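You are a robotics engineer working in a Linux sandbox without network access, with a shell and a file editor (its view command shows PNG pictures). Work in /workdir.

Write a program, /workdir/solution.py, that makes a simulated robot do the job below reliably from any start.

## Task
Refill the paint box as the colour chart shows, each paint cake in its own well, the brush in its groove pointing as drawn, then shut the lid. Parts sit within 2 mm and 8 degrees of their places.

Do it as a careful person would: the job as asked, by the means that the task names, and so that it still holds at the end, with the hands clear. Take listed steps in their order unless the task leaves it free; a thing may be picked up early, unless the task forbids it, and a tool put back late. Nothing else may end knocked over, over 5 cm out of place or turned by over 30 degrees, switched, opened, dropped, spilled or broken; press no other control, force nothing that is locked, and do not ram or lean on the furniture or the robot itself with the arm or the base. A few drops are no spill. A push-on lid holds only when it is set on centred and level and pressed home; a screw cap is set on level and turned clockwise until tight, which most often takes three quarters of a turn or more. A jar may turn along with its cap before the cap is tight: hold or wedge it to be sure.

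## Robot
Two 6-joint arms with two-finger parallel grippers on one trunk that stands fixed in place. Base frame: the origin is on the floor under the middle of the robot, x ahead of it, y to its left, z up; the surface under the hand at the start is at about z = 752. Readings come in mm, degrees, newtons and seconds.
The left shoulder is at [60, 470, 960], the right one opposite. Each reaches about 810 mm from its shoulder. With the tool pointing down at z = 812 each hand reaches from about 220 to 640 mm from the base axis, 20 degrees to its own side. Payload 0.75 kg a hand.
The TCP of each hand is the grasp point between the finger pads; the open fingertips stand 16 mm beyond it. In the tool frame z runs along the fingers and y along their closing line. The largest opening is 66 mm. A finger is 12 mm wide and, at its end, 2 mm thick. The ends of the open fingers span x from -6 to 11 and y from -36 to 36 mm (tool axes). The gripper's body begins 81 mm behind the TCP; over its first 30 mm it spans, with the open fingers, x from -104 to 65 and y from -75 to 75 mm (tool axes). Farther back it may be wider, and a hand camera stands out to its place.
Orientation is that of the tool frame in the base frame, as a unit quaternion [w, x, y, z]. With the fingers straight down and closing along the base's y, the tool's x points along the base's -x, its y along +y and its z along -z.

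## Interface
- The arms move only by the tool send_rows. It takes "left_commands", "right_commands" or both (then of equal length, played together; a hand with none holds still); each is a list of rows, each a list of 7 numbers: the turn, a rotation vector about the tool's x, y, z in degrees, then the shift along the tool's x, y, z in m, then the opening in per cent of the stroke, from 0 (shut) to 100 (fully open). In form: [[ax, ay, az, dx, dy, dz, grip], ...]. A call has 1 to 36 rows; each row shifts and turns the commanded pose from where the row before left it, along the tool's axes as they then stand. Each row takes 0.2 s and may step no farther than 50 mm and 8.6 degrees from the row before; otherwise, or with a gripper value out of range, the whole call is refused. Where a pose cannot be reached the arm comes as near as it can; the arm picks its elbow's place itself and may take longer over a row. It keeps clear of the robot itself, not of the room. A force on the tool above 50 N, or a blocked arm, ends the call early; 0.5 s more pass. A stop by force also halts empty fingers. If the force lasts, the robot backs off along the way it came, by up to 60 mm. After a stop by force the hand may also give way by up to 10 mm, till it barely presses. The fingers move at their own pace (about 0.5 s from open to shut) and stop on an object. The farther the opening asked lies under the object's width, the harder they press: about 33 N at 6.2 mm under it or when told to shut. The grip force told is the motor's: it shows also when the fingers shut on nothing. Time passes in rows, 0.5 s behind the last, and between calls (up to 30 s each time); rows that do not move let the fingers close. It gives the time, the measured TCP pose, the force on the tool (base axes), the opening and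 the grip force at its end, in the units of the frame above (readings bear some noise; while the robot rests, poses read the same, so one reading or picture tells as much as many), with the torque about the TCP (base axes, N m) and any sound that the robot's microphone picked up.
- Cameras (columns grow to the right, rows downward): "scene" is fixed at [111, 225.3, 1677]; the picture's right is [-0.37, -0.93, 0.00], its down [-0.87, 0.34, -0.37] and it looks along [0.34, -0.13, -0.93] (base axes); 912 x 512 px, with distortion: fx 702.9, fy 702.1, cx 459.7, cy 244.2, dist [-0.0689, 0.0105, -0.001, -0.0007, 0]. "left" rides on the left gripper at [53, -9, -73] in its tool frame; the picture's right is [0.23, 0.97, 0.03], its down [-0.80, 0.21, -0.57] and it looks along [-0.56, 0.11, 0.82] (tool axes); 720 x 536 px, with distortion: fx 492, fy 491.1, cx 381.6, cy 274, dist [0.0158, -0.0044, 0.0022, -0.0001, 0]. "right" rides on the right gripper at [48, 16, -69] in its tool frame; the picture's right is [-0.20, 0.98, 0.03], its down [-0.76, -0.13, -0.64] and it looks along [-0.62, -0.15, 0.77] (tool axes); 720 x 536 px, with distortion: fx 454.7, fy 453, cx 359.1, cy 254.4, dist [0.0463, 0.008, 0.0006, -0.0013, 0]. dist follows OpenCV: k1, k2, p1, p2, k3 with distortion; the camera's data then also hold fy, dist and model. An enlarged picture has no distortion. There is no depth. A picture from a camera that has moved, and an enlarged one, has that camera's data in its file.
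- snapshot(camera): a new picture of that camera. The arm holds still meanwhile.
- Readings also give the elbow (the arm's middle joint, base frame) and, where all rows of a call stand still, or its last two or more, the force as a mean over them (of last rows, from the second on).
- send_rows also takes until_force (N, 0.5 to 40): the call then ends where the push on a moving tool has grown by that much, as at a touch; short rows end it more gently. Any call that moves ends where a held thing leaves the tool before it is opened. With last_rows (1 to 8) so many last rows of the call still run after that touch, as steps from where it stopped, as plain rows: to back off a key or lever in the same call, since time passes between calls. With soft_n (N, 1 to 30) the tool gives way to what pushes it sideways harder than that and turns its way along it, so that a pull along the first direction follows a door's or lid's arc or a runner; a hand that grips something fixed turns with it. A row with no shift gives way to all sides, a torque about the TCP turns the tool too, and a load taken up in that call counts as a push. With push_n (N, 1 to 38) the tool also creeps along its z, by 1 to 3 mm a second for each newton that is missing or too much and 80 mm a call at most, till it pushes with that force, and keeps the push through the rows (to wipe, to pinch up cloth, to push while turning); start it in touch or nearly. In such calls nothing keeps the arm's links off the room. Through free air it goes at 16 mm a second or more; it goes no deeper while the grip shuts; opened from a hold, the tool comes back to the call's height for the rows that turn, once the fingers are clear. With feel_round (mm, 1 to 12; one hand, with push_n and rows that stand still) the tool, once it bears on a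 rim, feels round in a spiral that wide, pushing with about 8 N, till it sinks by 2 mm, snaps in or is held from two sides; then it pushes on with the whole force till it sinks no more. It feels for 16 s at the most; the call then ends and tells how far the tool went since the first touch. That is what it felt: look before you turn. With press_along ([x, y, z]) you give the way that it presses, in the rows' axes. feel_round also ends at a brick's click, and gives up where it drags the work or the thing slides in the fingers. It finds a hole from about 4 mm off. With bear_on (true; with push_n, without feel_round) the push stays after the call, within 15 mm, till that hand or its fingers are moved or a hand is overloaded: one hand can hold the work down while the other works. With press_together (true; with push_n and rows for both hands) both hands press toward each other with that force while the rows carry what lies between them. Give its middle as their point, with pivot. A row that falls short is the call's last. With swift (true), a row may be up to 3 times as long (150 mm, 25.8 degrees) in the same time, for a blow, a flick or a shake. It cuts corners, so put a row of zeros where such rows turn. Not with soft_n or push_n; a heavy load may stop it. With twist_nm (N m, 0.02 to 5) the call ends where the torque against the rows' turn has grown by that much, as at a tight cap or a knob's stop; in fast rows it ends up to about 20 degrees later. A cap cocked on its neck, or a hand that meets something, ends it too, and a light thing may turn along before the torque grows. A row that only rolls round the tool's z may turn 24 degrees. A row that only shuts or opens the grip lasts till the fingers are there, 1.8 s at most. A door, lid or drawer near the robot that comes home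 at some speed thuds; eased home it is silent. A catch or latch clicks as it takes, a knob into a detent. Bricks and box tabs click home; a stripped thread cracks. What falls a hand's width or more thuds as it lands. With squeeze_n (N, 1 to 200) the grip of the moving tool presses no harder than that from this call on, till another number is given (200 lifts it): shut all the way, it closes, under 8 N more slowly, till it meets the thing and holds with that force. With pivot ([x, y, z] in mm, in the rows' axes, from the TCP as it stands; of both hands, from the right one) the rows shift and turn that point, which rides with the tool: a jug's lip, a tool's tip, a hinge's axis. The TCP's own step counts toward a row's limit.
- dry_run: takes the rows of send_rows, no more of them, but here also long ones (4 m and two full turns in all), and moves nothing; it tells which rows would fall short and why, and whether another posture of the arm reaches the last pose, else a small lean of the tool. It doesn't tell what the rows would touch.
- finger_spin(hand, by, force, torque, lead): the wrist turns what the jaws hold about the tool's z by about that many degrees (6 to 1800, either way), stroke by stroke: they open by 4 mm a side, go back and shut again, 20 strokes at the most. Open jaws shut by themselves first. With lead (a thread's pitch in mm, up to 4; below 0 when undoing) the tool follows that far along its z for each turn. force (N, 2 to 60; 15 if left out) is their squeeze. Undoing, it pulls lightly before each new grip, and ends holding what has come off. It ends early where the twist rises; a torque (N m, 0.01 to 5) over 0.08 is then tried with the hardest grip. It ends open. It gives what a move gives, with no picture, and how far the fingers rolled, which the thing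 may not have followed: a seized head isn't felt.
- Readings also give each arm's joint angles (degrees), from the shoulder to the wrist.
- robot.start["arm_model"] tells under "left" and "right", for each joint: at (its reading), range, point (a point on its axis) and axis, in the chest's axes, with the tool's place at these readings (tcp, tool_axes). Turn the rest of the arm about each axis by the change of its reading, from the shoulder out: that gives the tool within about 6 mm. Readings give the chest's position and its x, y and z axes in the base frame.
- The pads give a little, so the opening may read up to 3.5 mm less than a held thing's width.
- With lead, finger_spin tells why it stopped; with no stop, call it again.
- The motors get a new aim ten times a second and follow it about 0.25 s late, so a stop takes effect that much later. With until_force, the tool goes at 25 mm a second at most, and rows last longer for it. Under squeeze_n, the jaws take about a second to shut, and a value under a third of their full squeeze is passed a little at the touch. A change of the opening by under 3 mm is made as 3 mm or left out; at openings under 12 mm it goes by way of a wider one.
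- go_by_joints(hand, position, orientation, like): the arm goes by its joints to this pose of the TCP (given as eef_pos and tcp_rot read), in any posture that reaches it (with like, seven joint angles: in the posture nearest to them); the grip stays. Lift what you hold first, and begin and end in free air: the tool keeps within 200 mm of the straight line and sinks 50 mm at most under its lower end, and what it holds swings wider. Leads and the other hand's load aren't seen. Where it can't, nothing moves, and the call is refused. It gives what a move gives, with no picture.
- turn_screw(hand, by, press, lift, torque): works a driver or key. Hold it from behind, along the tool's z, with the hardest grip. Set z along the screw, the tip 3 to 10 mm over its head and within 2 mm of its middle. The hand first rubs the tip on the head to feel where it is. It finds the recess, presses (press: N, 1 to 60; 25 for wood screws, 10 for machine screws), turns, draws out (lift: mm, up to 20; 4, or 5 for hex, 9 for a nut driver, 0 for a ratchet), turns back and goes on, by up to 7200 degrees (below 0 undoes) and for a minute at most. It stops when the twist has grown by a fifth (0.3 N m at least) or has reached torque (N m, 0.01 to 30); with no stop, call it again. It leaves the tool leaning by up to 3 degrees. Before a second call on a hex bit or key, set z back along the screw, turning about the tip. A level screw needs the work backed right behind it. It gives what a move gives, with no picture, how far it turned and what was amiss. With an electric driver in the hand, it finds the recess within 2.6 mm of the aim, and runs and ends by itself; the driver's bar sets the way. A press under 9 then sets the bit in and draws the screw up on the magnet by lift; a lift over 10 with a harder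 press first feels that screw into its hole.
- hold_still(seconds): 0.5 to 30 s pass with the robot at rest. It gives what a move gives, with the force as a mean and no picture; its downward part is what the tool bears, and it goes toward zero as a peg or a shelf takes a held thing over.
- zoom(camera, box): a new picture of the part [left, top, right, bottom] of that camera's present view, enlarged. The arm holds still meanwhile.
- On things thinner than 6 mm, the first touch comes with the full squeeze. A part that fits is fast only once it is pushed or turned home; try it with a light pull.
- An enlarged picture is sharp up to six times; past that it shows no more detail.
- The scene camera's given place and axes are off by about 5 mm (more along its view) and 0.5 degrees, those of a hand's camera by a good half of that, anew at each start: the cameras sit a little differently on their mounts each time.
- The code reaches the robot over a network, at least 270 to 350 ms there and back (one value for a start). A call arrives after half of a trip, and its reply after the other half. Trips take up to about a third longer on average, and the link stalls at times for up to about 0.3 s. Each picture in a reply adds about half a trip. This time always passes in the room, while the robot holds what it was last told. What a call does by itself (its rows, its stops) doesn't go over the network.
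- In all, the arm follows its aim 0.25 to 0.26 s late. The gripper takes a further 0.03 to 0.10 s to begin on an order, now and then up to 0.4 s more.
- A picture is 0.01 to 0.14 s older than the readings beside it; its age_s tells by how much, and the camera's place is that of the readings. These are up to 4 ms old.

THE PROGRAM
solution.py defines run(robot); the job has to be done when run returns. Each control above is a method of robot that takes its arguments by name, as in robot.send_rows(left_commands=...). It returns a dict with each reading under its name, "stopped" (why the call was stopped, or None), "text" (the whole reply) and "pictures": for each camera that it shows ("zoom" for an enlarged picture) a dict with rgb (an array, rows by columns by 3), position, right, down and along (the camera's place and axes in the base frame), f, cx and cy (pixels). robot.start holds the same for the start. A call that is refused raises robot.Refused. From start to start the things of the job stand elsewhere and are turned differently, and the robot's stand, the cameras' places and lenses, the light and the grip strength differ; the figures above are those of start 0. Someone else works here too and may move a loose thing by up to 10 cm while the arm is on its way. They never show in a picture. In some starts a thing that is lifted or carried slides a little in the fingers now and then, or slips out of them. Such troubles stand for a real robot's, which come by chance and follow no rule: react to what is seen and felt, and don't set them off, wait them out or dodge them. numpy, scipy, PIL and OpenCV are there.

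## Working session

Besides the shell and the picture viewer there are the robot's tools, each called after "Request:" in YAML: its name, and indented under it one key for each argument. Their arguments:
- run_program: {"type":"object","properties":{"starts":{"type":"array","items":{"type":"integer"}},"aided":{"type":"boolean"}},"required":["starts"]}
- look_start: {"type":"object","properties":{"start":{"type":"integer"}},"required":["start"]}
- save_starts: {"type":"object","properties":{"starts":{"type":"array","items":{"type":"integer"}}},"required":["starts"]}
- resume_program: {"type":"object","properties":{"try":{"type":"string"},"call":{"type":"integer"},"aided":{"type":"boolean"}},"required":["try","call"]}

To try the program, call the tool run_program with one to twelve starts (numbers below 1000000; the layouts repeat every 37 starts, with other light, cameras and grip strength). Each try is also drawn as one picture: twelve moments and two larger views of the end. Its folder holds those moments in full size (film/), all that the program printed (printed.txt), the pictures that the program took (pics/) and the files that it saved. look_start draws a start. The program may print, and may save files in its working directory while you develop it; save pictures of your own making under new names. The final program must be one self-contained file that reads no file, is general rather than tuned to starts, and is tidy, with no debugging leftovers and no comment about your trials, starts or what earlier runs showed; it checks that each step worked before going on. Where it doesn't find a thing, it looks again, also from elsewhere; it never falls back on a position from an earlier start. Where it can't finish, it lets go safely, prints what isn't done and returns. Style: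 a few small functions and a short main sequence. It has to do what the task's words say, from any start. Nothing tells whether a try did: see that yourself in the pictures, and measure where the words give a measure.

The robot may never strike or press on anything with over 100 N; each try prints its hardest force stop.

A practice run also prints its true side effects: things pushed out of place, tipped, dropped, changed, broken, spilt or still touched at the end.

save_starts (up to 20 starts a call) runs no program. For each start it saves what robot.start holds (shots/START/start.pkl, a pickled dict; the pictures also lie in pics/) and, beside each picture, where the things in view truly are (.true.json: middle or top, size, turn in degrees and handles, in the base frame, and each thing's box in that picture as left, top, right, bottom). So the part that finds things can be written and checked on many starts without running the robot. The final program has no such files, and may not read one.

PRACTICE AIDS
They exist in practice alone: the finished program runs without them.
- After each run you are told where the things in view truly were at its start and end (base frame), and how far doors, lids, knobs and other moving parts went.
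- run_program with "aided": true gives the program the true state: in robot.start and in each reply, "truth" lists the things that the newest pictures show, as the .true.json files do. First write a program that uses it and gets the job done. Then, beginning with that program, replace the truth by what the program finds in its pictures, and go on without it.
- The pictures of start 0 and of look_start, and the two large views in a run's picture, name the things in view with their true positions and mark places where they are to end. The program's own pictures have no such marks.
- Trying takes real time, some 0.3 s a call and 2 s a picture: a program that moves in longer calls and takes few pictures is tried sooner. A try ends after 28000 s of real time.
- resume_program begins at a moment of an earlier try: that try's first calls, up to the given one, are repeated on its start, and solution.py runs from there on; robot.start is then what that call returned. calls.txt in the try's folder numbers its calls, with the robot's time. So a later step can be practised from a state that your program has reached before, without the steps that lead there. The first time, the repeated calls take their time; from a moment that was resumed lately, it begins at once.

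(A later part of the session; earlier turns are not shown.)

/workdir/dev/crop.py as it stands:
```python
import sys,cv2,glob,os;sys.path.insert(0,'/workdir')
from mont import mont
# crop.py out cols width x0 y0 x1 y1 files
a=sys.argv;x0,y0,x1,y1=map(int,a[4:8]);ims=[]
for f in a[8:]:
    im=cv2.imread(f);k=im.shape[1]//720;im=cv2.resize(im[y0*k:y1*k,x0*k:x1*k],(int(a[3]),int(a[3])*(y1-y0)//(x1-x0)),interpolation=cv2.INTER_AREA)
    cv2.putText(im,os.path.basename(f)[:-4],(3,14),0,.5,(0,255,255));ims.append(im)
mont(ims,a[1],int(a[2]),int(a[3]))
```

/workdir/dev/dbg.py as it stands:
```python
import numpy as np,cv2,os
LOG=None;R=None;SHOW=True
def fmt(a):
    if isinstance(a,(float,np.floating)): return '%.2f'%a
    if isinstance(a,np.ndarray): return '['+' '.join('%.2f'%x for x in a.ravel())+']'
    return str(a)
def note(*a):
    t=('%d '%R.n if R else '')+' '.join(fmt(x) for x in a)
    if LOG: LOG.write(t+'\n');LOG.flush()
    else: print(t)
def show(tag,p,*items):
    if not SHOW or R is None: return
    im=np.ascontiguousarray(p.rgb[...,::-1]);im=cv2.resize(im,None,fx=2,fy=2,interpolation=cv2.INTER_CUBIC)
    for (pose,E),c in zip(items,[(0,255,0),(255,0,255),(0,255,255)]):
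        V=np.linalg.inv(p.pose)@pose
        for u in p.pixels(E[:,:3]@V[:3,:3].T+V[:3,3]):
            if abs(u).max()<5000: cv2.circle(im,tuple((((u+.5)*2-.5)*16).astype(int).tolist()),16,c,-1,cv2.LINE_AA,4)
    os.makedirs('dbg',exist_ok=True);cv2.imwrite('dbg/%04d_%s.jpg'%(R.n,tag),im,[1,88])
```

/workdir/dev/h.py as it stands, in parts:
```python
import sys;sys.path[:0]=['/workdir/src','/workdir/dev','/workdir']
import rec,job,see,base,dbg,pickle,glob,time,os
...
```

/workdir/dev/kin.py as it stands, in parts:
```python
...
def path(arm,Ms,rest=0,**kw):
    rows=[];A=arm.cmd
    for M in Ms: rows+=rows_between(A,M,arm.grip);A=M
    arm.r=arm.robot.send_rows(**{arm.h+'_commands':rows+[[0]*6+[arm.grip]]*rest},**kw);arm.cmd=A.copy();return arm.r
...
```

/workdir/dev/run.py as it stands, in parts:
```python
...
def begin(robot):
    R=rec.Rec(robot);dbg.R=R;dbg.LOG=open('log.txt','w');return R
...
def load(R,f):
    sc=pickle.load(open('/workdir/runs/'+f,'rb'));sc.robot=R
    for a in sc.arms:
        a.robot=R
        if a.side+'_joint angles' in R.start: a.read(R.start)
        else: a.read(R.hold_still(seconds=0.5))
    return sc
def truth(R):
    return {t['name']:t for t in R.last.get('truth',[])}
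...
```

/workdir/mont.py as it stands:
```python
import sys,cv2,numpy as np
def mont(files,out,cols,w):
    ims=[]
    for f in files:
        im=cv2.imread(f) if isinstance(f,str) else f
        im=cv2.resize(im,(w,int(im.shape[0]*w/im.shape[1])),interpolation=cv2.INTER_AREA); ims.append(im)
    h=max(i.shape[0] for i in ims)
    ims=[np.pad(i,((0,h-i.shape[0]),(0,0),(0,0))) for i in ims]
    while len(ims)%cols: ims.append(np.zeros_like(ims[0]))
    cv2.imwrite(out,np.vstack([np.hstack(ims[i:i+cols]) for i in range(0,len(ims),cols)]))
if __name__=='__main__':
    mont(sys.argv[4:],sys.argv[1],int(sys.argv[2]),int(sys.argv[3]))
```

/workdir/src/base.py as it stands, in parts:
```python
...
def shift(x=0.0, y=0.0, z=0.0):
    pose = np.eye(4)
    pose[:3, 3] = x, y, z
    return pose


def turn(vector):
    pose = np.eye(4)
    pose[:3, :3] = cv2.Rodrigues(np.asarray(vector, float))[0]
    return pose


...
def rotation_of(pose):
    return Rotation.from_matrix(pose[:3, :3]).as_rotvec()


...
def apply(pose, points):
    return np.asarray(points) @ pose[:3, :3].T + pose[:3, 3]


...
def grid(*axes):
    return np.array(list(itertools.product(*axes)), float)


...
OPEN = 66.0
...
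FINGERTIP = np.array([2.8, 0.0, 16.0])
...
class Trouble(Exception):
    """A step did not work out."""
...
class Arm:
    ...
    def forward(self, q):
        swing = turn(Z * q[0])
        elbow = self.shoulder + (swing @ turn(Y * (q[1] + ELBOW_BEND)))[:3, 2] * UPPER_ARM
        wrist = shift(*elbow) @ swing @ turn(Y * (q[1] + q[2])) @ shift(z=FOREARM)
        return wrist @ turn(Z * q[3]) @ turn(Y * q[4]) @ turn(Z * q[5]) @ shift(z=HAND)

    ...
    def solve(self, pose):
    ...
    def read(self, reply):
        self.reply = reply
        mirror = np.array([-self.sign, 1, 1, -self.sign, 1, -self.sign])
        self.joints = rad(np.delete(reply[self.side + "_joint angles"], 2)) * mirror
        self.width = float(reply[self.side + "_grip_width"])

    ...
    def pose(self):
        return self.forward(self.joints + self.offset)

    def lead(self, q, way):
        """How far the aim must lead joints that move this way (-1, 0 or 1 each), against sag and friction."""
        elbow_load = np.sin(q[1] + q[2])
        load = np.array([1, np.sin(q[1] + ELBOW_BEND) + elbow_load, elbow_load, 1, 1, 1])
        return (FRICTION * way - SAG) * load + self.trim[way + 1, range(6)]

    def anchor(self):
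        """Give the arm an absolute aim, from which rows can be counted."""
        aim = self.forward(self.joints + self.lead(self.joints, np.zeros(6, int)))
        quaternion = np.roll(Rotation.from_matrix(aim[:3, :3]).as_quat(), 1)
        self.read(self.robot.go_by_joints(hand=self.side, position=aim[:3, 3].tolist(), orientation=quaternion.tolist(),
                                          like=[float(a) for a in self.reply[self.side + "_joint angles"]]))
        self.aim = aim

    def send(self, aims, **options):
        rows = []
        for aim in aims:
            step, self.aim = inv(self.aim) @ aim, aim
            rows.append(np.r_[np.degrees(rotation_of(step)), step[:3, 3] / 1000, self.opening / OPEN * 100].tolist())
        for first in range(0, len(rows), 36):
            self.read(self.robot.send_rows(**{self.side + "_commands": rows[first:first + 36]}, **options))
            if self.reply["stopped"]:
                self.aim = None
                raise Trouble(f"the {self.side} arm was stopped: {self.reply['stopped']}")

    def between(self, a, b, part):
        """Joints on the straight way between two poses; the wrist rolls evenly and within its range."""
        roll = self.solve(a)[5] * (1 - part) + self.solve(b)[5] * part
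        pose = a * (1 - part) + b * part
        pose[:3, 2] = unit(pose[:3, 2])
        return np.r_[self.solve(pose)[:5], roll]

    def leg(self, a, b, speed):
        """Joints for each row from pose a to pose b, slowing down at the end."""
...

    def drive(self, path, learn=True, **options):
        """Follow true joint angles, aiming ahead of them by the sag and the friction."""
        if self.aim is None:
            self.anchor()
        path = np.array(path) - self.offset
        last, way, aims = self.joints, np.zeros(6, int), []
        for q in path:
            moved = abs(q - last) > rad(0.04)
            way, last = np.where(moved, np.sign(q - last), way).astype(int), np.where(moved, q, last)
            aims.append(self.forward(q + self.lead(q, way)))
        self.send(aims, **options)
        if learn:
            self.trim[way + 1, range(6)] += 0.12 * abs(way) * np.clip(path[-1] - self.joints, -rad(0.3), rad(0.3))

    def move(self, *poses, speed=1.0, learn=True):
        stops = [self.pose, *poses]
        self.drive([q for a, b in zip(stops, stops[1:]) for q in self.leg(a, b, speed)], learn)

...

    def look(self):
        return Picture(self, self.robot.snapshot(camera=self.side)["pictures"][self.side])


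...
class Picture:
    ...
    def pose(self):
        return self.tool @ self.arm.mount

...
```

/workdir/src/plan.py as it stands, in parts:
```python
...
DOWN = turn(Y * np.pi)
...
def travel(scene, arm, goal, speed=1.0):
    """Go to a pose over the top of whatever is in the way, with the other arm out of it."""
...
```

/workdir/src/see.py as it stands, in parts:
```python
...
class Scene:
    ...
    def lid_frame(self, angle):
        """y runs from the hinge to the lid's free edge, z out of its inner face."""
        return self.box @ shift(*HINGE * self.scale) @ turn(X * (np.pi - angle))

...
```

Request:
run_program:
  starts: [0,7,29]
  aided: true

```text
start 0: the program ran to its end; ended at 451 s after 186 calls; force stops 0; side effects: none; picture: runs/018_start0/film.png
truly, at the start (base frame, mm): watercolour paint box middle [426.0, 161.0, 760.0], turned 90.0 degrees; light green paint cake middle [401.0, -178.0, 755.0], turned 24.0 degrees; white paint cake middle [497.0, -190.0, 755.0], turned 103.0 degrees; dark green paint cake middle [459.0, 47.0, 755.0], turned 137.0 degrees; yellow paint cake middle [505.0, -104.0, 755.0], turned -171.0 degrees; ochre paint cake middle [440.0, -68.0, 755.0], turned -35.0 degrees; scarlet paint cake middle [468.0, -31.0, 755.0], turned -170.0 degrees; light brown paint cake middle [560.0, -160.0, 755.0], turned -20.0 degrees; crimson paint cake middle [469.0, -147.0, 755.0], turned -115.0 degrees; dark brown paint cake middle [397.0, 37.0, 755.0], turned 93.0 degrees; bright blue paint cake middle [425.0, -25.0, 755.0], turned 43.0 degrees; black paint cake middle [394.0, -83.0, 755.0], turned 33.0 degrees; dark blue paint cake middle [560.0, -97.0, 755.0], turned 78.0 degrees; pocket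 paintbrush middle [435.0, 306.0, 754.0], turned 12.0 degrees; paint box lid middle [499.0, 161.0, 805.0], turned to 122.0 degrees (shut 0.0, open 122.0); colour chart middle [643.0, 163.0, 887.0], turned -88.0 degrees
truly, at the end (base frame, mm): watercolour paint box middle [426.0, 161.0, 760.0], turned 90.0 degrees; light green paint cake middle [401.0, -178.0, 755.0], turned 24.0 degrees; white paint cake middle [497.0, -190.0, 755.0], turned 103.0 degrees; dark green paint cake middle [459.0, 47.0, 755.0], turned 137.0 degrees; yellow paint cake middle [505.0, -104.0, 755.0], turned -171.0 degrees; ochre paint cake middle [440.0, -68.0, 755.0], turned -35.0 degrees; scarlet paint cake middle [468.0, -31.0, 755.0], turned -170.0 degrees; light brown paint cake middle [560.0, -160.0, 755.0], turned -20.0 degrees; crimson paint cake middle [469.0, -147.0, 755.0], turned -115.0 degrees; dark brown paint cake middle [397.0, 37.0, 755.0], turned 93.0 degrees; bright blue paint cake middle [425.0, -25.0, 755.0], turned 43.0 degrees; black paint cake middle [394.0, -83.0, 755.0], turned 33.0 degrees; dark blue paint cake middle [560.0, -97.0, 755.0], turned 78.0 degrees; pocket paintbrush middle [435.0, 306.0, 754.0], turned 12.0 degrees; paint box lid middle [499.0, 161.0, 805.0], turned to 122.0 degrees (shut 0.0, open 122.0); felt pen middle [686.0, 410.0, 759.0], turned -90.0 degrees
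truly, parts that move: paint box lid turns from 0 (shut) to 122 (open) degrees: 122 at the start, 122 to 122 on the way, 122 at the end
69 [] 189.29238414764404
the left arm was stopped: stopped in row 2 (left hand): the force on the tool changed by as much as was asked; the commanded pose now lies on the row's line, as far along as the tool got

start 7: the program ran to its end; ended at 425 s after 170 calls; force stops 0; side effects: none; picture: runs/018_start7/film.png
truly, at the start (base frame, mm): watercolour paint box middle [305.0, 38.0, 763.0], turned 81.0 degrees; light green paint cake middle [270.0, -204.0, 758.0], turned 171.0 degrees; white paint cake middle [349.0, -255.0, 758.0], turned 62.0 degrees; dark green paint cake middle [299.0, -289.0, 758.0], turned -117.0 degrees; yellow paint cake middle [201.0, -247.0, 758.0], turned 115.0 degrees; ochre paint cake middle [229.0, -157.0, 758.0], turned 166.0 degrees; scarlet paint cake middle [232.0, -92.0, 758.0], turned -170.0 degrees; light brown paint cake middle [323.0, -71.0, 758.0], turned 17.0 degrees; crimson paint cake middle [302.0, -229.0, 758.0], turned -24.0 degrees; dark brown paint cake middle [338.0, -146.0, 758.0], turned -162.0 degrees; bright blue paint cake middle [276.0, -70.0, 758.0], turned 170.0 degrees; black paint cake middle [287.0, -126.0, 758.0], turned 177.0 degrees; dark blue paint cake middle [349.0, -209.0, 758.0], turned -115.0 degrees; pocket paintbrush middle [376.0, 319.0, 757.0], turned 105.0 degrees; paint box lid middle [380.0, 26.0, 811.0], turned to 122.0 degrees (shut 0.0, open 122.0); colour chart middle [512.0, 27.0, 890.0], turned -98.0 degrees
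truly, at the end (base frame, mm): watercolour paint box middle [305.0, 38.0, 763.0], turned 81.0 degrees; light green paint cake middle [270.0, -204.0, 758.0], turned 171.0 degrees; white paint cake middle [349.0, -255.0, 758.0], turned 62.0 degrees; dark green paint cake middle [299.0, -289.0, 758.0], turned -117.0 degrees; yellow paint cake middle [201.0, -247.0, 758.0], turned 115.0 degrees; ochre paint cake middle [229.0, -157.0, 758.0], turned 166.0 degrees; scarlet paint cake middle [232.0, -92.0, 758.0], turned -170.0 degrees; light brown paint cake middle [323.0, -71.0, 758.0], turned 17.0 degrees; crimson paint cake middle [302.0, -229.0, 758.0], turned -24.0 degrees; dark brown paint cake middle [338.0, -146.0, 758.0], turned -162.0 degrees; bright blue paint cake middle [276.0, -70.0, 758.0], turned 170.0 degrees; black paint cake middle [287.0, -126.0, 758.0], turned 177.0 degrees; dark blue paint cake middle [349.0, -209.0, 758.0], turned -115.0 degrees; pocket paintbrush middle [376.0, 319.0, 757.0], turned 105.0 degrees; paint box lid middle [380.0, 26.0, 811.0], turned to 122.0 degrees (shut 0.0, open 122.0); colour chart middle [512.0, 27.0, 890.0], turned -98.0 degrees
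truly, parts that move: paint box lid turns from 0 (shut) to 122 (open) degrees: 122 at the start, 122 to 122 on the way, 122 at the end
67 [] 176.68074011802673
the left arm was stopped: stopped in row 11 (left hand): the force on the tool changed by as much as was asked; the commanded pose now lies on the row's line, as far along as the tool got

start 29: the program ran to its end; ended at 548 s after 199 calls; force stops 0; side effects: none; picture: runs/018_start29/film.png
truly, at the start (base frame, mm): watercolour paint box middle [426.0, 271.0, 752.0], turned -168.0 degrees; light green paint cake middle [487.0, 59.0, 747.0], turned 93.0 degrees; white paint cake middle [534.0, 164.0, 747.0], turned 29.0 degrees; dark green paint cake middle [504.0, 138.0, 747.0], turned 34.0 degrees; yellow paint cake middle [526.0, -69.0, 747.0], turned 178.0 degrees; ochre paint cake middle [520.0, 21.0, 747.0], turned 110.0 degrees; scarlet paint cake middle [399.0, 84.0, 747.0], turned -180.0 degrees; light brown paint cake middle [539.0, 75.0, 747.0], turned 81.0 degrees; crimson paint cake middle [576.0, 14.0, 747.0], turned 167.0 degrees; dark brown paint cake middle [442.0, 76.0, 747.0], turned -175.0 degrees; bright blue paint cake middle [460.0, -36.0, 747.0], turned 177.0 degrees; black paint cake middle [608.0, -17.0, 747.0], turned 95.0 degrees; dark blue paint cake middle [463.0, 126.0, 747.0], turned 49.0 degrees; pocket paintbrush middle [408.0, 416.0, 746.0], turned -117.0 degrees; paint box lid middle [411.0, 344.0, 799.0], turned to 122.0 degrees (shut 0.0, open 122.0); colour chart middle [631.0, 320.0, 879.0], turned -79.0 degrees
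truly, at the end (base frame, mm): watercolour paint box middle [426.0, 271.0, 752.0], turned -168.0 degrees; light green paint cake middle [487.0, 59.0, 747.0], turned 93.0 degrees; white paint cake middle [534.0, 164.0, 747.0], turned 29.0 degrees; dark green paint cake middle [504.0, 138.0, 747.0], turned 34.0 degrees; ochre paint cake middle [520.0, 21.0, 747.0], turned 110.0 degrees; scarlet paint cake middle [399.0, 84.0, 747.0], turned -180.0 degrees; light brown paint cake middle [539.0, 75.0, 747.0], turned 81.0 degrees; crimson paint cake middle [576.0, 14.0, 747.0], turned 167.0 degrees; dark brown paint cake middle [442.0, 76.0, 747.0], turned -175.0 degrees; bright blue paint cake middle [460.0, -36.0, 747.0], turned 177.0 degrees; black paint cake middle [608.0, -17.0, 747.0], turned 95.0 degrees; dark blue paint cake middle [463.0, 126.0, 747.0], turned 49.0 degrees; pocket paintbrush middle [408.0, 416.0, 746.0], turned -117.0 degrees; sponge middle [745.0, -74.0, 761.0]; paint box lid middle [411.0, 344.0, 799.0], turned to 122.0 degrees (shut 0.0, open 122.0); colour chart middle [631.0, 320.0, 879.0], turned -79.0 degrees
truly, parts that move: paint box lid turns from 0 (shut) to 122 (open) degrees: 122 at the start, 122 to 122 on the way, 122 at the end
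68 [] 200.76731371879578
the left arm was stopped: stopped in row 2 (left hand): the force on the tool changed by as much as was asked; the commanded pose now lies on the row's line, as far along as the tool got
```

```bash
cd /workdir; for s in 0 7 29; do grep ' T ' runs/018_start$s/log.txt | cut -d' ' -f3-12 > v/t$s.txt; done; paste -d'|' v/t0.txt v/t7.txt v/t29.txt | sed 's/True//g'
```

```text
r 32 538 [-1.38 -1.08 -0.16] 0.50 0.20 2.00 |r 22 568 [0.20 -0.15 5.80] 2.20 -0.20 1.40 |r 0 548 [0.58 -0.90 3.81] 2.40 -0.60 1.70 
r 22 561 [-1.95 -1.95 -0.47] 2.30 1.20 2.30 |r -22 573 [0.33 -2.45 5.24] 1.40 0.70 1.30 |r 11 527 [-1.42 -0.64 1.02] 2.90 1.50 2.50 
r 11 590 [-1.09 -0.99 -0.81] 2.70 -1.40 1.50 |r -32 542 [0.36 -0.02 -2.21] 3.20 3.20 3.40 |r 0 550 [1.08 -1.30 0.42] 2.40 2.40 3.00 
r 11 486 [0.87 0.08 -0.25] 2.20 3.50 2.80 |r 0 278 [-0.04 0.51 -1.58] 2.00 2.50 3.00 |r 32 578 [-1.55 -0.01 1.35] 2.80 0.90 2.50 
r 22 507 [-0.77 -0.90 -0.40] 2.60 0.40 2.50 |r 22 353 [-0.82 -1.56 5.26] 2.10 -0.90 1.40 |r -32 582 [0.38 -2.22 3.94] 2.20 0.30 1.30 
r 11 504 [-0.32 -0.88 5.67] 1.40 -1.00 1.30 |r -22 326 [0.77 0.07 -1.08] 2.90 0.30 3.00 |r -40 563 [-0.76 -1.13 4.65] 2.80 -0.20 1.70 
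r 0 559 [0.04 -1.64 4.93] 2.20 -0.80 1.60 |r -32 560 [-0.03 -1.45 -1.88] 2.00 1.20 2.90 |r 32 556 [0.22 1.03 1.17] 2.60 0.70 2.40 
r 32 464 [-0.49 -1.41 -0.28] 2.90 4.10 2.70 |r -40 537 [-1.28 -1.25 1.00] 3.40 -0.90 2.00 |r 11 535 [0.35 -0.94 1.52] 2.40 2.00 2.50 
r 22 489 [-0.52 -0.46 -0.51] 2.70 0.40 2.70 |l 22 394 [5.98 -0.98 -0.79] 1.80 1.30 3.10 |r -40 556 [0.23 1.34 3.96] 3.90 -0.10 1.90 
r 22 428 [-0.90 -0.86 -0.94] 2.70 3.60 3.00 |l 0 316 [1.05 -0.17 -0.74] 2.30 1.80 3.20 |r -32 581 [-0.43 -1.94 1.82] 2.90 -0.10 1.70 
r -32 406 [-1.32 -1.83 0.12] 1.90 0.50 2.20 |l 32 427 [1.12 0.38 0.21] 2.00 -1.10 2.40 |r 32 580 [-0.37 -0.67 9.05] 1.40 0.00 1.30 
r -40 389 [-1.24 -1.38 -0.28] 3.60 2.90 2.60 |l -32 267 [-1.18 0.46 0.21] 3.70 3.60 2.70 |r -22 551 [-1.21 -1.86 1.44] 2.70 1.60 2.80 
l 11 401 [-1.49 -2.34 1.49] 1.80 1.20 2.00 |l -11 286 [0.05 0.20 -0.56] 3.30 -0.40 2.90 |l 11 298 [1.14 0.52 1.92] 2.80 2.70 1.80 
l -40 402 [-0.10 0.28 1.94] 3.10 1.70 2.30 the|l 22 232 [-0.84 0.76 -0.70] -0.10 3.90 2.70 |l 11 266 [1.68 0.62 2.05] 1.90 0.60 2.70 
l 11 423 [0.54 -0.85 1.22] 2.40 3.10 2.60 |l 0 387 [0.31 -0.18 -1.00] 2.00 1.90 3.00 |l 32 301 [-1.18 -0.63 1.65] 2.10 3.40 2.30 
l -11 591 [0.80 -0.20 1.49] 2.50 3.00 2.40 |l -22 334 [-0.59 -0.75 -0.08] 3.20 1.60 2.90 |l -22 541 [-0.93 0.90 1.95] 3.30 0.40 2.00 
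l -11 334 [0.82 -1.21 1.57] 1.70 -0.60 2.50 |l -32 326 [-0.26 0.88 0.39] 2.60 2.50 2.70 |l 32 404 [-0.58 1.49 1.36] 2.80 -0.10 2.20 
l 22 250 [-0.19 0.69 1.25] 3.30 0.80 2.60 |l -11 425 [0.12 0.44 -0.61] 1.50 2.70 3.10 |l 0 479 [0.12 -0.15 1.89] 1.20 1.30 2.40 
l -32 390 [-0.22 -0.23 1.69] 1.90 0.80 2.10 |l -32 501 [-0.91 0.62 5.11] 2.10 -0.30 1.30 |l 32 270 [-1.47 -0.18 1.32] 3.10 3.70 2.40 
l 0 357 [-1.84 0.92 3.75] 2.60 -0.40 1.40 |l -22 471 [0.24 0.03 -0.31] 2.20 1.90 2.90 |l -32 428 [-0.84 -0.58 1.99] 3.40 1.10 2.20 
l 32 387 [0.80 -1.20 1.61] 3.10 0.70 2.40 ||l 22 297 [-0.34 0.28 5.25] 2.80 -1.60 1.40 
l -11 354 [-2.03 0.64 4.69] 3.40 -1.30 1.30 ||l -32 483 [0.91 -1.53 3.15] 3.20 4.40 2.60 
||l 32 478 [-1.51 0.68 2.12] 2.70 3.80 2.20 
||l -11 554 [-2.00 1.45 3.16] 2.00 -0.80 1.40 
```

```bash
cd /workdir && cat > solution.py <<'E'
import sys;sys.path[:0]=['/workdir/src','/workdir/dev']
from run import *
def run(robot):
    R=begin(robot);sc=load(R,'015_start34/scene_found.pkl');arm=sc.arms[0];arm.opening=36;sc.table-=2
    def at(deg,back=0):
        tip=apply(inv(sc.box)@sc.lid_frame(rad(deg)),np.array([0,78,-6])*sc.scale)
        return sc.box@shift(*tip)@shift(y=back+max(0,-12*np.cos(rad(deg)))-arm.opening/2)@DOWN@shift(*-FINGERTIP)
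    def rep(tag):
        t=arm.reply;p=arm.look();show(tag,p);R.snapshot(camera='scene');T=truth(R);b=T.get('watercolour paint box',{})
        print(tag,T.get('paint box lid',{}).get('now'),b.get('centre'),b.get('yaw'),b.get('tilt'),t['left_ft_force'],[l for l in t['text'].split('\n') if 'sound' in l or 'hear' in l],dbg.fmt(apply(inv(sc.box)@arm.pose,FINGERTIP)))
    travel(sc,arm,shift(z=45)@at(122,8));rep('over');arm.move(at(122,8),speed=.4);rep('down')
    A=[122,110,95,80,60,40,20,8]
    for a,b in zip(A,A[1:]):
        arm.drive([arm.solve(at(d)) for d in np.linspace(a,b,8)]);rep(str(b))
E
```

```text
(no output)
```

Request:
resume_program:
  try: "015_start34"
  call: 66
  aided: true

```text
start 34: the program ran to its end; ended at 201 s after 27 calls; force stops 0; side effects: none; picture: runs/019_start34/film.png
truly, at the start (base frame, mm): watercolour paint box middle [363.0, 312.0, 761.0], turned 89.0 degrees; light green paint cake middle [391.0, 100.0, 756.0], turned 55.0 degrees; white paint cake middle [379.0, 177.0, 756.0], turned -98.0 degrees; dark green paint cake middle [435.0, 189.0, 756.0], turned 19.0 degrees; yellow paint cake middle [365.0, 9.0, 756.0], turned -124.0 degrees; ochre paint cake middle [463.0, 101.0, 756.0], turned 74.0 degrees; scarlet paint cake middle [287.0, 163.0, 756.0], turned 111.0 degrees; light brown paint cake middle [402.0, -33.0, 756.0], turned 171.0 degrees; crimson paint cake middle [415.0, 40.0, 756.0], turned -161.0 degrees; dark brown paint cake middle [503.0, 71.0, 756.0], turned -52.0 degrees; bright blue paint cake middle [350.0, 142.0, 756.0], turned 94.0 degrees; black paint cake middle [358.0, -56.0, 756.0], turned -30.0 degrees; dark blue paint cake middle [305.0, 75.0, 756.0], turned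 -135.0 degrees; pocket paintbrush middle [253.0, 472.0, 755.0], turned 138.0 degrees; paint box lid middle [436.0, 311.0, 808.0], turned to 122.0 degrees (shut 0.0, open 122.0); colour chart middle [538.0, 339.0, 888.0], turned -80.0 degrees
truly, at the end (base frame, mm): watercolour paint box middle [363.0, 312.0, 761.0], turned 89.0 degrees; light green paint cake middle [391.0, 100.0, 756.0], turned 55.0 degrees; white paint cake middle [379.0, 177.0, 756.0], turned -98.0 degrees; dark green paint cake middle [435.0, 189.0, 756.0], turned 19.0 degrees; yellow paint cake middle [365.0, 9.0, 756.0], turned -124.0 degrees; scarlet paint cake middle [287.0, 163.0, 756.0], turned 111.0 degrees; light brown paint cake middle [402.0, -33.0, 756.0], turned 171.0 degrees; bright blue paint cake middle [350.0, 142.0, 756.0], turned 94.0 degrees; black paint cake middle [358.0, -56.0, 756.0], turned -30.0 degrees; dark blue paint cake middle [305.0, 75.0, 756.0], turned -135.0 degrees; pocket paintbrush middle [253.0, 472.0, 755.0], turned 138.0 degrees; paint box lid middle [361.0, 312.0, 777.0], turned to 2.5 degrees (shut 0.0, open 122.0); colour chart middle [538.0, 339.0, 888.0], turned -80.0 degrees; felt pen middle [549.0, 589.0, 760.0], turned -83.0 degrees; pencil middle [550.0, 630.0, 758.0], turned -7.0 degrees; felt pen cap middle [598.0, 596.0, 760.0], turned -83.0 degrees
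truly, parts that move: paint box lid turns from 0 (shut) to 122 (open) degrees: 122 at the start, 2.5 to 122 on the way, 2.5 at the end
over 122.0 [363.0, 312.0, 761.0] 89.0 0 [6.7, -3.4, -1.5] [] [-1.41 83.33 111.38]
down 122.0 [363.0, 312.0, 761.0] 89.0 0 [2.4, -0.9, 2.1] [] [0.73 83.68 68.42]
110 110.7 [363.0, 312.0, 761.0] 89.0 0 [7.0, -1.8, -2.6] [] [0.21 59.41 75.50]
95 95.2 [363.0, 312.0, 761.0] 89.0 0 [6.0, -2.0, -1.7] [] [0.75 36.49 82.44]
80 80.6 [363.0, 312.0, 761.0] 89.0 0 [5.7, -3.1, -1.6] [] [0.79 15.56 82.72]
60 2.5 [363.0, 312.0, 761.0] 89.0 0 [5.4, -3.1, -1.8] [] [-0.12 -12.44 75.31]
40 2.5 [363.0, 312.0, 761.0] 89.0 0 [4.9, -1.8, -1.5] [] [0.10 -33.94 59.59]
20 2.5 [363.0, 312.0, 761.0] 89.0 0 [1.5, -0.7, 2.7] [] [-1.30 -48.67 36.76]
8 2.5 [363.0, 312.0, 761.0] 89.0 0 [1.0, -0.4, 2.4] [] [-0.11 -54.32 21.12]
```

```bash
cd /workdir && python dev/crop.py v/a.jpg 3 480 0 0 720 536 runs/019_start34/dbg/*
```

```text
(no output)
```

View /workdir/v/a.jpg

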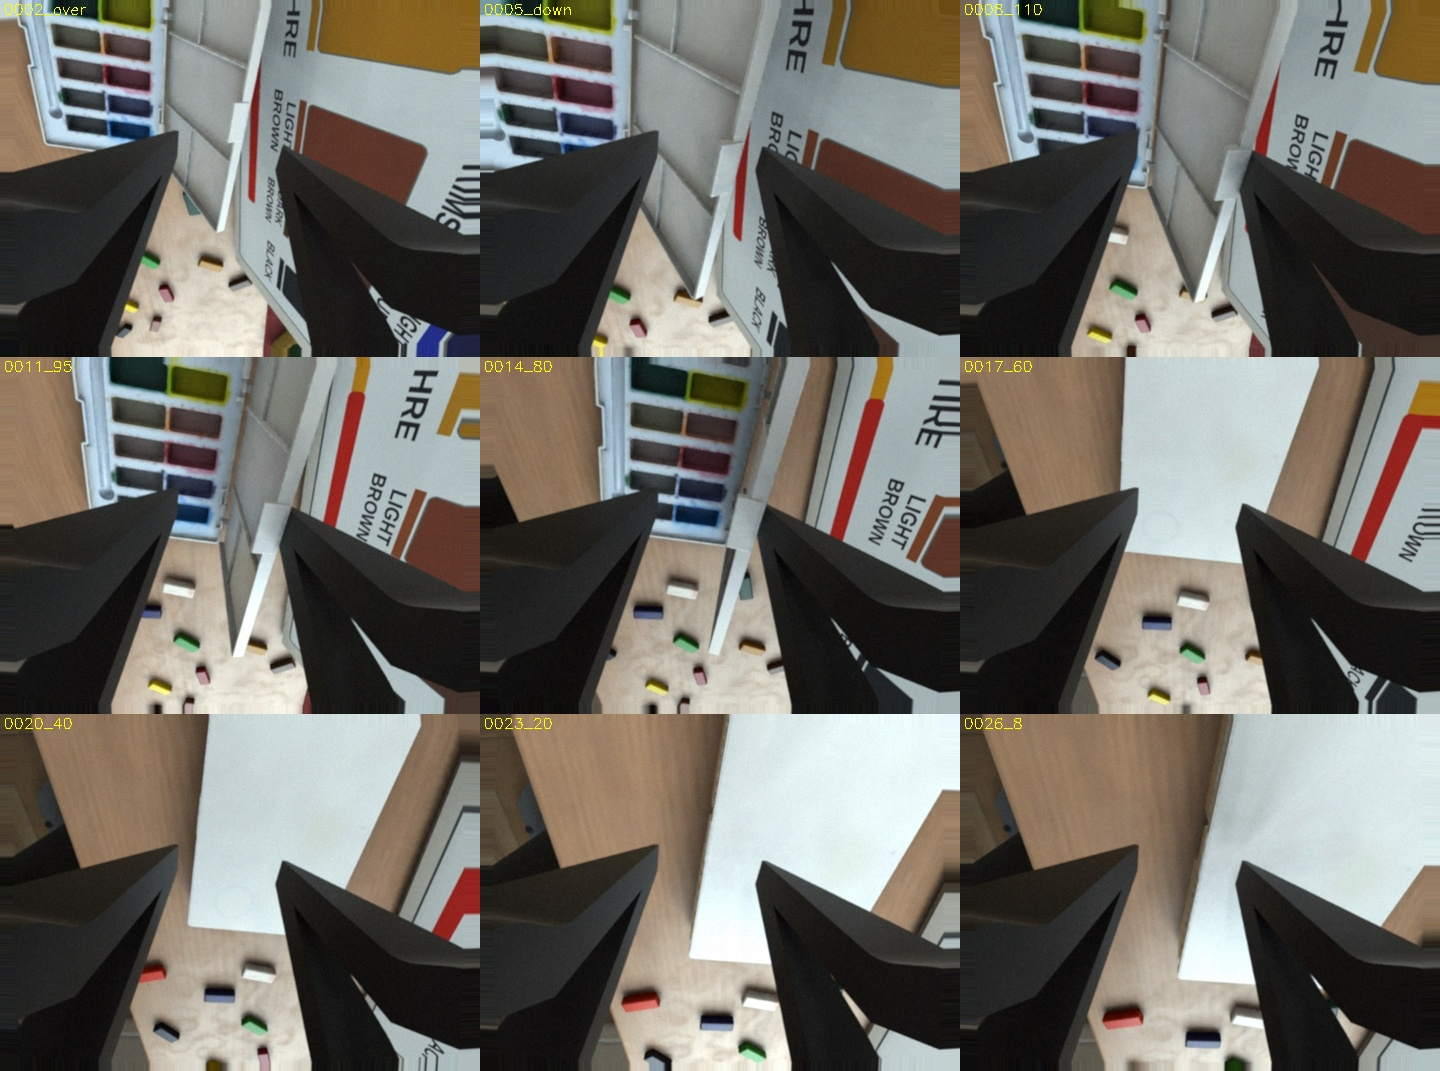

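```bash
cd /workdir && python - <<'E'
s=open('src/base.py').read()
a=s.index('    def send(self');b=s.index('    def between')
s=s[:a]+'''    def send(self, steps, openings, **options):
        """Play rows; returns whether they ended at the touch that the options ask for."""
        rows = [np.r_[np.degrees(rotation_of(step)), step[:3, 3] / 1000, np.clip(opening / OPEN * 100, 0, 100)].tolist()
                for step, opening in zip(steps, openings)]
        self.opening = openings[-1]
        for first in range(0, len(rows), 36):
            self.read(self.robot.send_rows(**{self.side + "_commands": rows[first:first + 36]}, **options))
            if self.reply["stopped"]:
                self.aim = None
                if "until_force" in options:
                    return True
                raise Trouble(f"the {self.side} arm was stopped: {self.reply['stopped']}")
        return False

'''+s[b:]
a=s.index('    def drive(self');b=s.index('    def look(self')
s=s[:a]+'''    def drive(self, path, openings=None, **options):
        """Follow true joint angles, aiming ahead of them by the sag and the friction."""
        if self.aim is None:
            self.anchor()
        path = np.array(path) - self.offset
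        last, way, steps = self.joints, np.zeros(6, int), []
        for q in path:
            moved = abs(q - last) > rad(0.04)
            way, last = np.where(moved, np.sign(q - last), way).astype(int), np.where(moved, q, last)
            steps.append(inv(self.aim) @ self.forward(q + self.lead(q, way)))
            self.aim = self.aim @ steps[-1]
        if self.send(steps, openings or [self.opening] * len(steps), **options):
            return True
        if abs(path[-1] - self.joints).max() > rad(0.9):
            note("   re-anchor", np.degrees(path[-1] - self.joints))
            self.aim = None
        else:
            self.trim[way + 1, range(6)] += 0.12 * abs(way) * np.clip(path[-1] - self.joints, -rad(0.3), rad(0.3))
        return False

    def move(self, *poses, speed=1.0):
        stops = [self.pose, *poses]
        self.drive([q for a, b in zip(stops, stops[1:]) for q in self.leg(a, b, speed)])

    def touch(self, pose, force=8):
        """Come slowly down on a pose and on past it until something bears against the hand; returns whether it did."""
        above = self.pose[2, 3] - pose[2, 3]
        heights = np.r_[np.arange(above, 7, -2.5), np.arange(min(above, 6), -10 - force, -1.3)]
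        return self.drive([self.solve(shift(z=height) @ pose) for height in heights[:36]], until_force=force)

    def grip(self, opening, **options):
        self.send([np.eye(4)] * 2, [opening] * 2, **options)

'''+s[b:]
open('src/base.py','w').write(s)
s=open('src/plan.py').read()
s+='''

def astride_lid(scene, angle, bearing):
    """The tool's pose, turned as given in the box's frame, and the opening that put the lid's edge loosely between the fingers."""
    section = np.r_[grid([0], np.arange(90.4, 0, -1), (-6, 0.5)), [(0, 91.5, 4)]] * scene.scale
    frame = scene.box @ bearing
    points = apply(inv(frame) @ scene.lid_frame(angle), section)
    level = points[[0, -1], 2].min() - 7
    low, high = np.percentile(points[points[:, 2] > level - 2, 1], (0, 100))
    return frame @ shift(0, (low + high) / 2, level), min(high - low + 5, OPEN)
'''
open('src/plan.py','w').write(s)
E
cat > solution.py <<'E'
import sys;sys.path[:0]=['/workdir/src','/workdir/dev']
from run import *
def run(robot):
    R=begin(robot);sc=load(R,'015_start34/scene_found.pkl');arm=sc.arms[0];arm.opening=40;sc.table-=2;H=DOWN@shift(*-FINGERTIP)
    def rep(tag):
        t=arm.reply;p=arm.look();show(tag,p);R.snapshot(camera='scene');T=truth(R);b=T.get('watercolour paint box',{})
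        print(tag,T.get('paint box lid',{}).get('now'),b.get('centre'),b.get('yaw'),t['left_ft_force'],[(k,v) for k,v in t.items() if not k.startswith(('left','right','chest','text','pict','truth','clock','stopped'))],bool(t['stopped']),dbg.fmt(apply(inv(sc.box)@arm.pose,FINGERTIP)),arm.width)
    g=astride_lid(sc,rad(122),np.eye(4))[0]@H
    travel(sc,arm,shift(z=45)@g);arm.move(g,speed=.4)
    A=[122,70,45,30,18]
    for a,b in zip(A,A[1:]):
        P=[astride_lid(sc,rad(d),np.eye(4)) for d in np.linspace(a,b,10)]
        arm.drive([arm.solve(p@H) for p,o in P],[o for p,o in P]);rep(str(b))
    arm.move(sc.box@shift(0,-10,15)@inv(sc.box)@arm.pose,speed=.2);rep('off');arm.opening=14
    g=sc.box@shift(0,-42,10)@turn(Z*rad(90))@H;arm.move(shift(z=25)@g,speed=.6)
    for f in (8,16,26,36):
        arm.touch(g,f);rep('p%d'%f);print([l for l in arm.reply['text'].split('\n') if not l.startswith(('left','right','chest','clock'))])
    arm.opening=66;arm.move(shift(z=120)@sc.box@shift(0,-60,0)@turn(Z*rad(90))@H);rep('end')
E
```

```text
(no output)
```

Request:
resume_program:
  try: "015_start34"
  call: 66
  aided: true

```text
start 34: the program ran to its end; ended at 224 s after 37 calls; force stops 0; side effects: none; picture: runs/020_start34/film.png
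truly, at the start (base frame, mm): watercolour paint box middle [363.0, 312.0, 761.0], turned 89.0 degrees; light green paint cake middle [391.0, 100.0, 756.0], turned 55.0 degrees; white paint cake middle [379.0, 177.0, 756.0], turned -98.0 degrees; dark green paint cake middle [435.0, 189.0, 756.0], turned 19.0 degrees; yellow paint cake middle [365.0, 9.0, 756.0], turned -124.0 degrees; ochre paint cake middle [463.0, 101.0, 756.0], turned 74.0 degrees; scarlet paint cake middle [287.0, 163.0, 756.0], turned 111.0 degrees; light brown paint cake middle [402.0, -33.0, 756.0], turned 171.0 degrees; crimson paint cake middle [415.0, 40.0, 756.0], turned -161.0 degrees; dark brown paint cake middle [503.0, 71.0, 756.0], turned -52.0 degrees; bright blue paint cake middle [350.0, 142.0, 756.0], turned 94.0 degrees; black paint cake middle [358.0, -56.0, 756.0], turned -30.0 degrees; dark blue paint cake middle [305.0, 75.0, 756.0], turned -135.0 degrees; pocket paintbrush middle [253.0, 472.0, 755.0], turned 138.0 degrees; paint box lid middle [436.0, 311.0, 808.0], turned to 122.0 degrees (shut 0.0, open 122.0); colour chart middle [538.0, 339.0, 888.0], turned -80.0 degrees
truly, at the end (base frame, mm): watercolour paint box middle [364.0, 310.0, 761.0], turned 89.0 degrees; light green paint cake middle [391.0, 100.0, 756.0], turned 55.0 degrees; white paint cake middle [379.0, 177.0, 756.0], turned -98.0 degrees; yellow paint cake middle [365.0, 9.0, 756.0], turned -124.0 degrees; scarlet paint cake middle [287.0, 163.0, 756.0], turned 111.0 degrees; light brown paint cake middle [402.0, -33.0, 756.0], turned 171.0 degrees; bright blue paint cake middle [350.0, 142.0, 756.0], turned 94.0 degrees; black paint cake middle [358.0, -56.0, 756.0], turned -30.0 degrees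; dark blue paint cake middle [305.0, 75.0, 756.0], turned -135.0 degrees; pocket paintbrush middle [253.0, 472.0, 755.0], turned 138.0 degrees; paint box lid middle [362.0, 310.0, 775.0], turned to -0.0 degrees (shut 0.0, open 122.0); colour chart middle [538.0, 339.0, 888.0], turned -80.0 degrees; felt pen middle [549.0, 589.0, 760.0], turned -83.0 degrees; pencil middle [550.0, 630.0, 758.0], turned -7.0 degrees; felt pen cap middle [598.0, 596.0, 760.0], turned -83.0 degrees
truly, parts that move: paint box lid turns from 0 (shut) to 122 (open) degrees: 122 at the start, -0 to 122 on the way, -0 at the end
70 72.7 [363.0, 312.0, 761.0] 89.0 [6.7, -2.2, -2.0] [] False [-0.68 12.57 82.70] 19.3
45 42.0 [363.0, 311.0, 761.0] 89.0 [0.3, -0.8, 2.5] [] False [0.29 -15.53 60.89] 26.6
30 2.5 [363.0, 311.0, 761.0] 89.0 [1.3, 0.0, 2.4] [] False [0.78 -24.56 40.43] 40.5
18 2.5 [363.0, 311.0, 761.0] 89.0 [-4.9, 2.0, 1.9] [] False [-0.28 -18.50 22.55] 64.5
off 2.5 [363.0, 311.0, 761.0] 89.0 [5.1, -2.2, -3.4] [] False [-1.86 -27.52 37.73] 64.5
p8 -0.0 [364.0, 311.0, 761.0] 89.0 [0.3, -0.5, 3.6] [('heard', 'click')] True [-1.11 -41.29 8.35] 13.8
['heard: click', "stopped in row 19 (left hand): the force on the tool changed by as much as was asked; the commanded pose now lies on the row's line, as far along as the tool got"]
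p16 -0.0 [364.0, 311.0, 761.0] 89.0 [-0.3, -0.2, 3.9] [] True [-0.15 -40.97 8.34] 13.8
["stopped in row 6 (left hand): the force on the tool changed by as much as was asked; the commanded pose now lies on the row's line, as far along as the tool got"]
p26 -0.0 [364.0, 310.0, 761.0] 89.0 [-0.9, 0.1, 4.0] [] True [0.01 -40.47 8.50] 13.9
["stopped in row 10 (left hand): the force on the tool changed by as much as was asked; the commanded pose now lies on the row's line, as far along as the tool got"]
p36 -0.0 [364.0, 310.0, 761.0] 89.0 [-0.1, 0.5, 4.8] [] True [0.05 -40.38 8.26] 14.1
["stopped in row 11 (left hand): the force on the tool changed by as much as was asked; the commanded pose now lies on the row's line, as far along as the tool got"]
end -0.0 [364.0, 310.0, 761.0] 89.0 [1.1, 0.2, -3.9] [] False [1.01 -61.54 119.90] 65.5
```

```bash
cd /workdir && python dev/crop.py v/a.jpg 4 400 190 50 510 290 runs/016_start34/dbg/*after*
```

```text
(no output)
```

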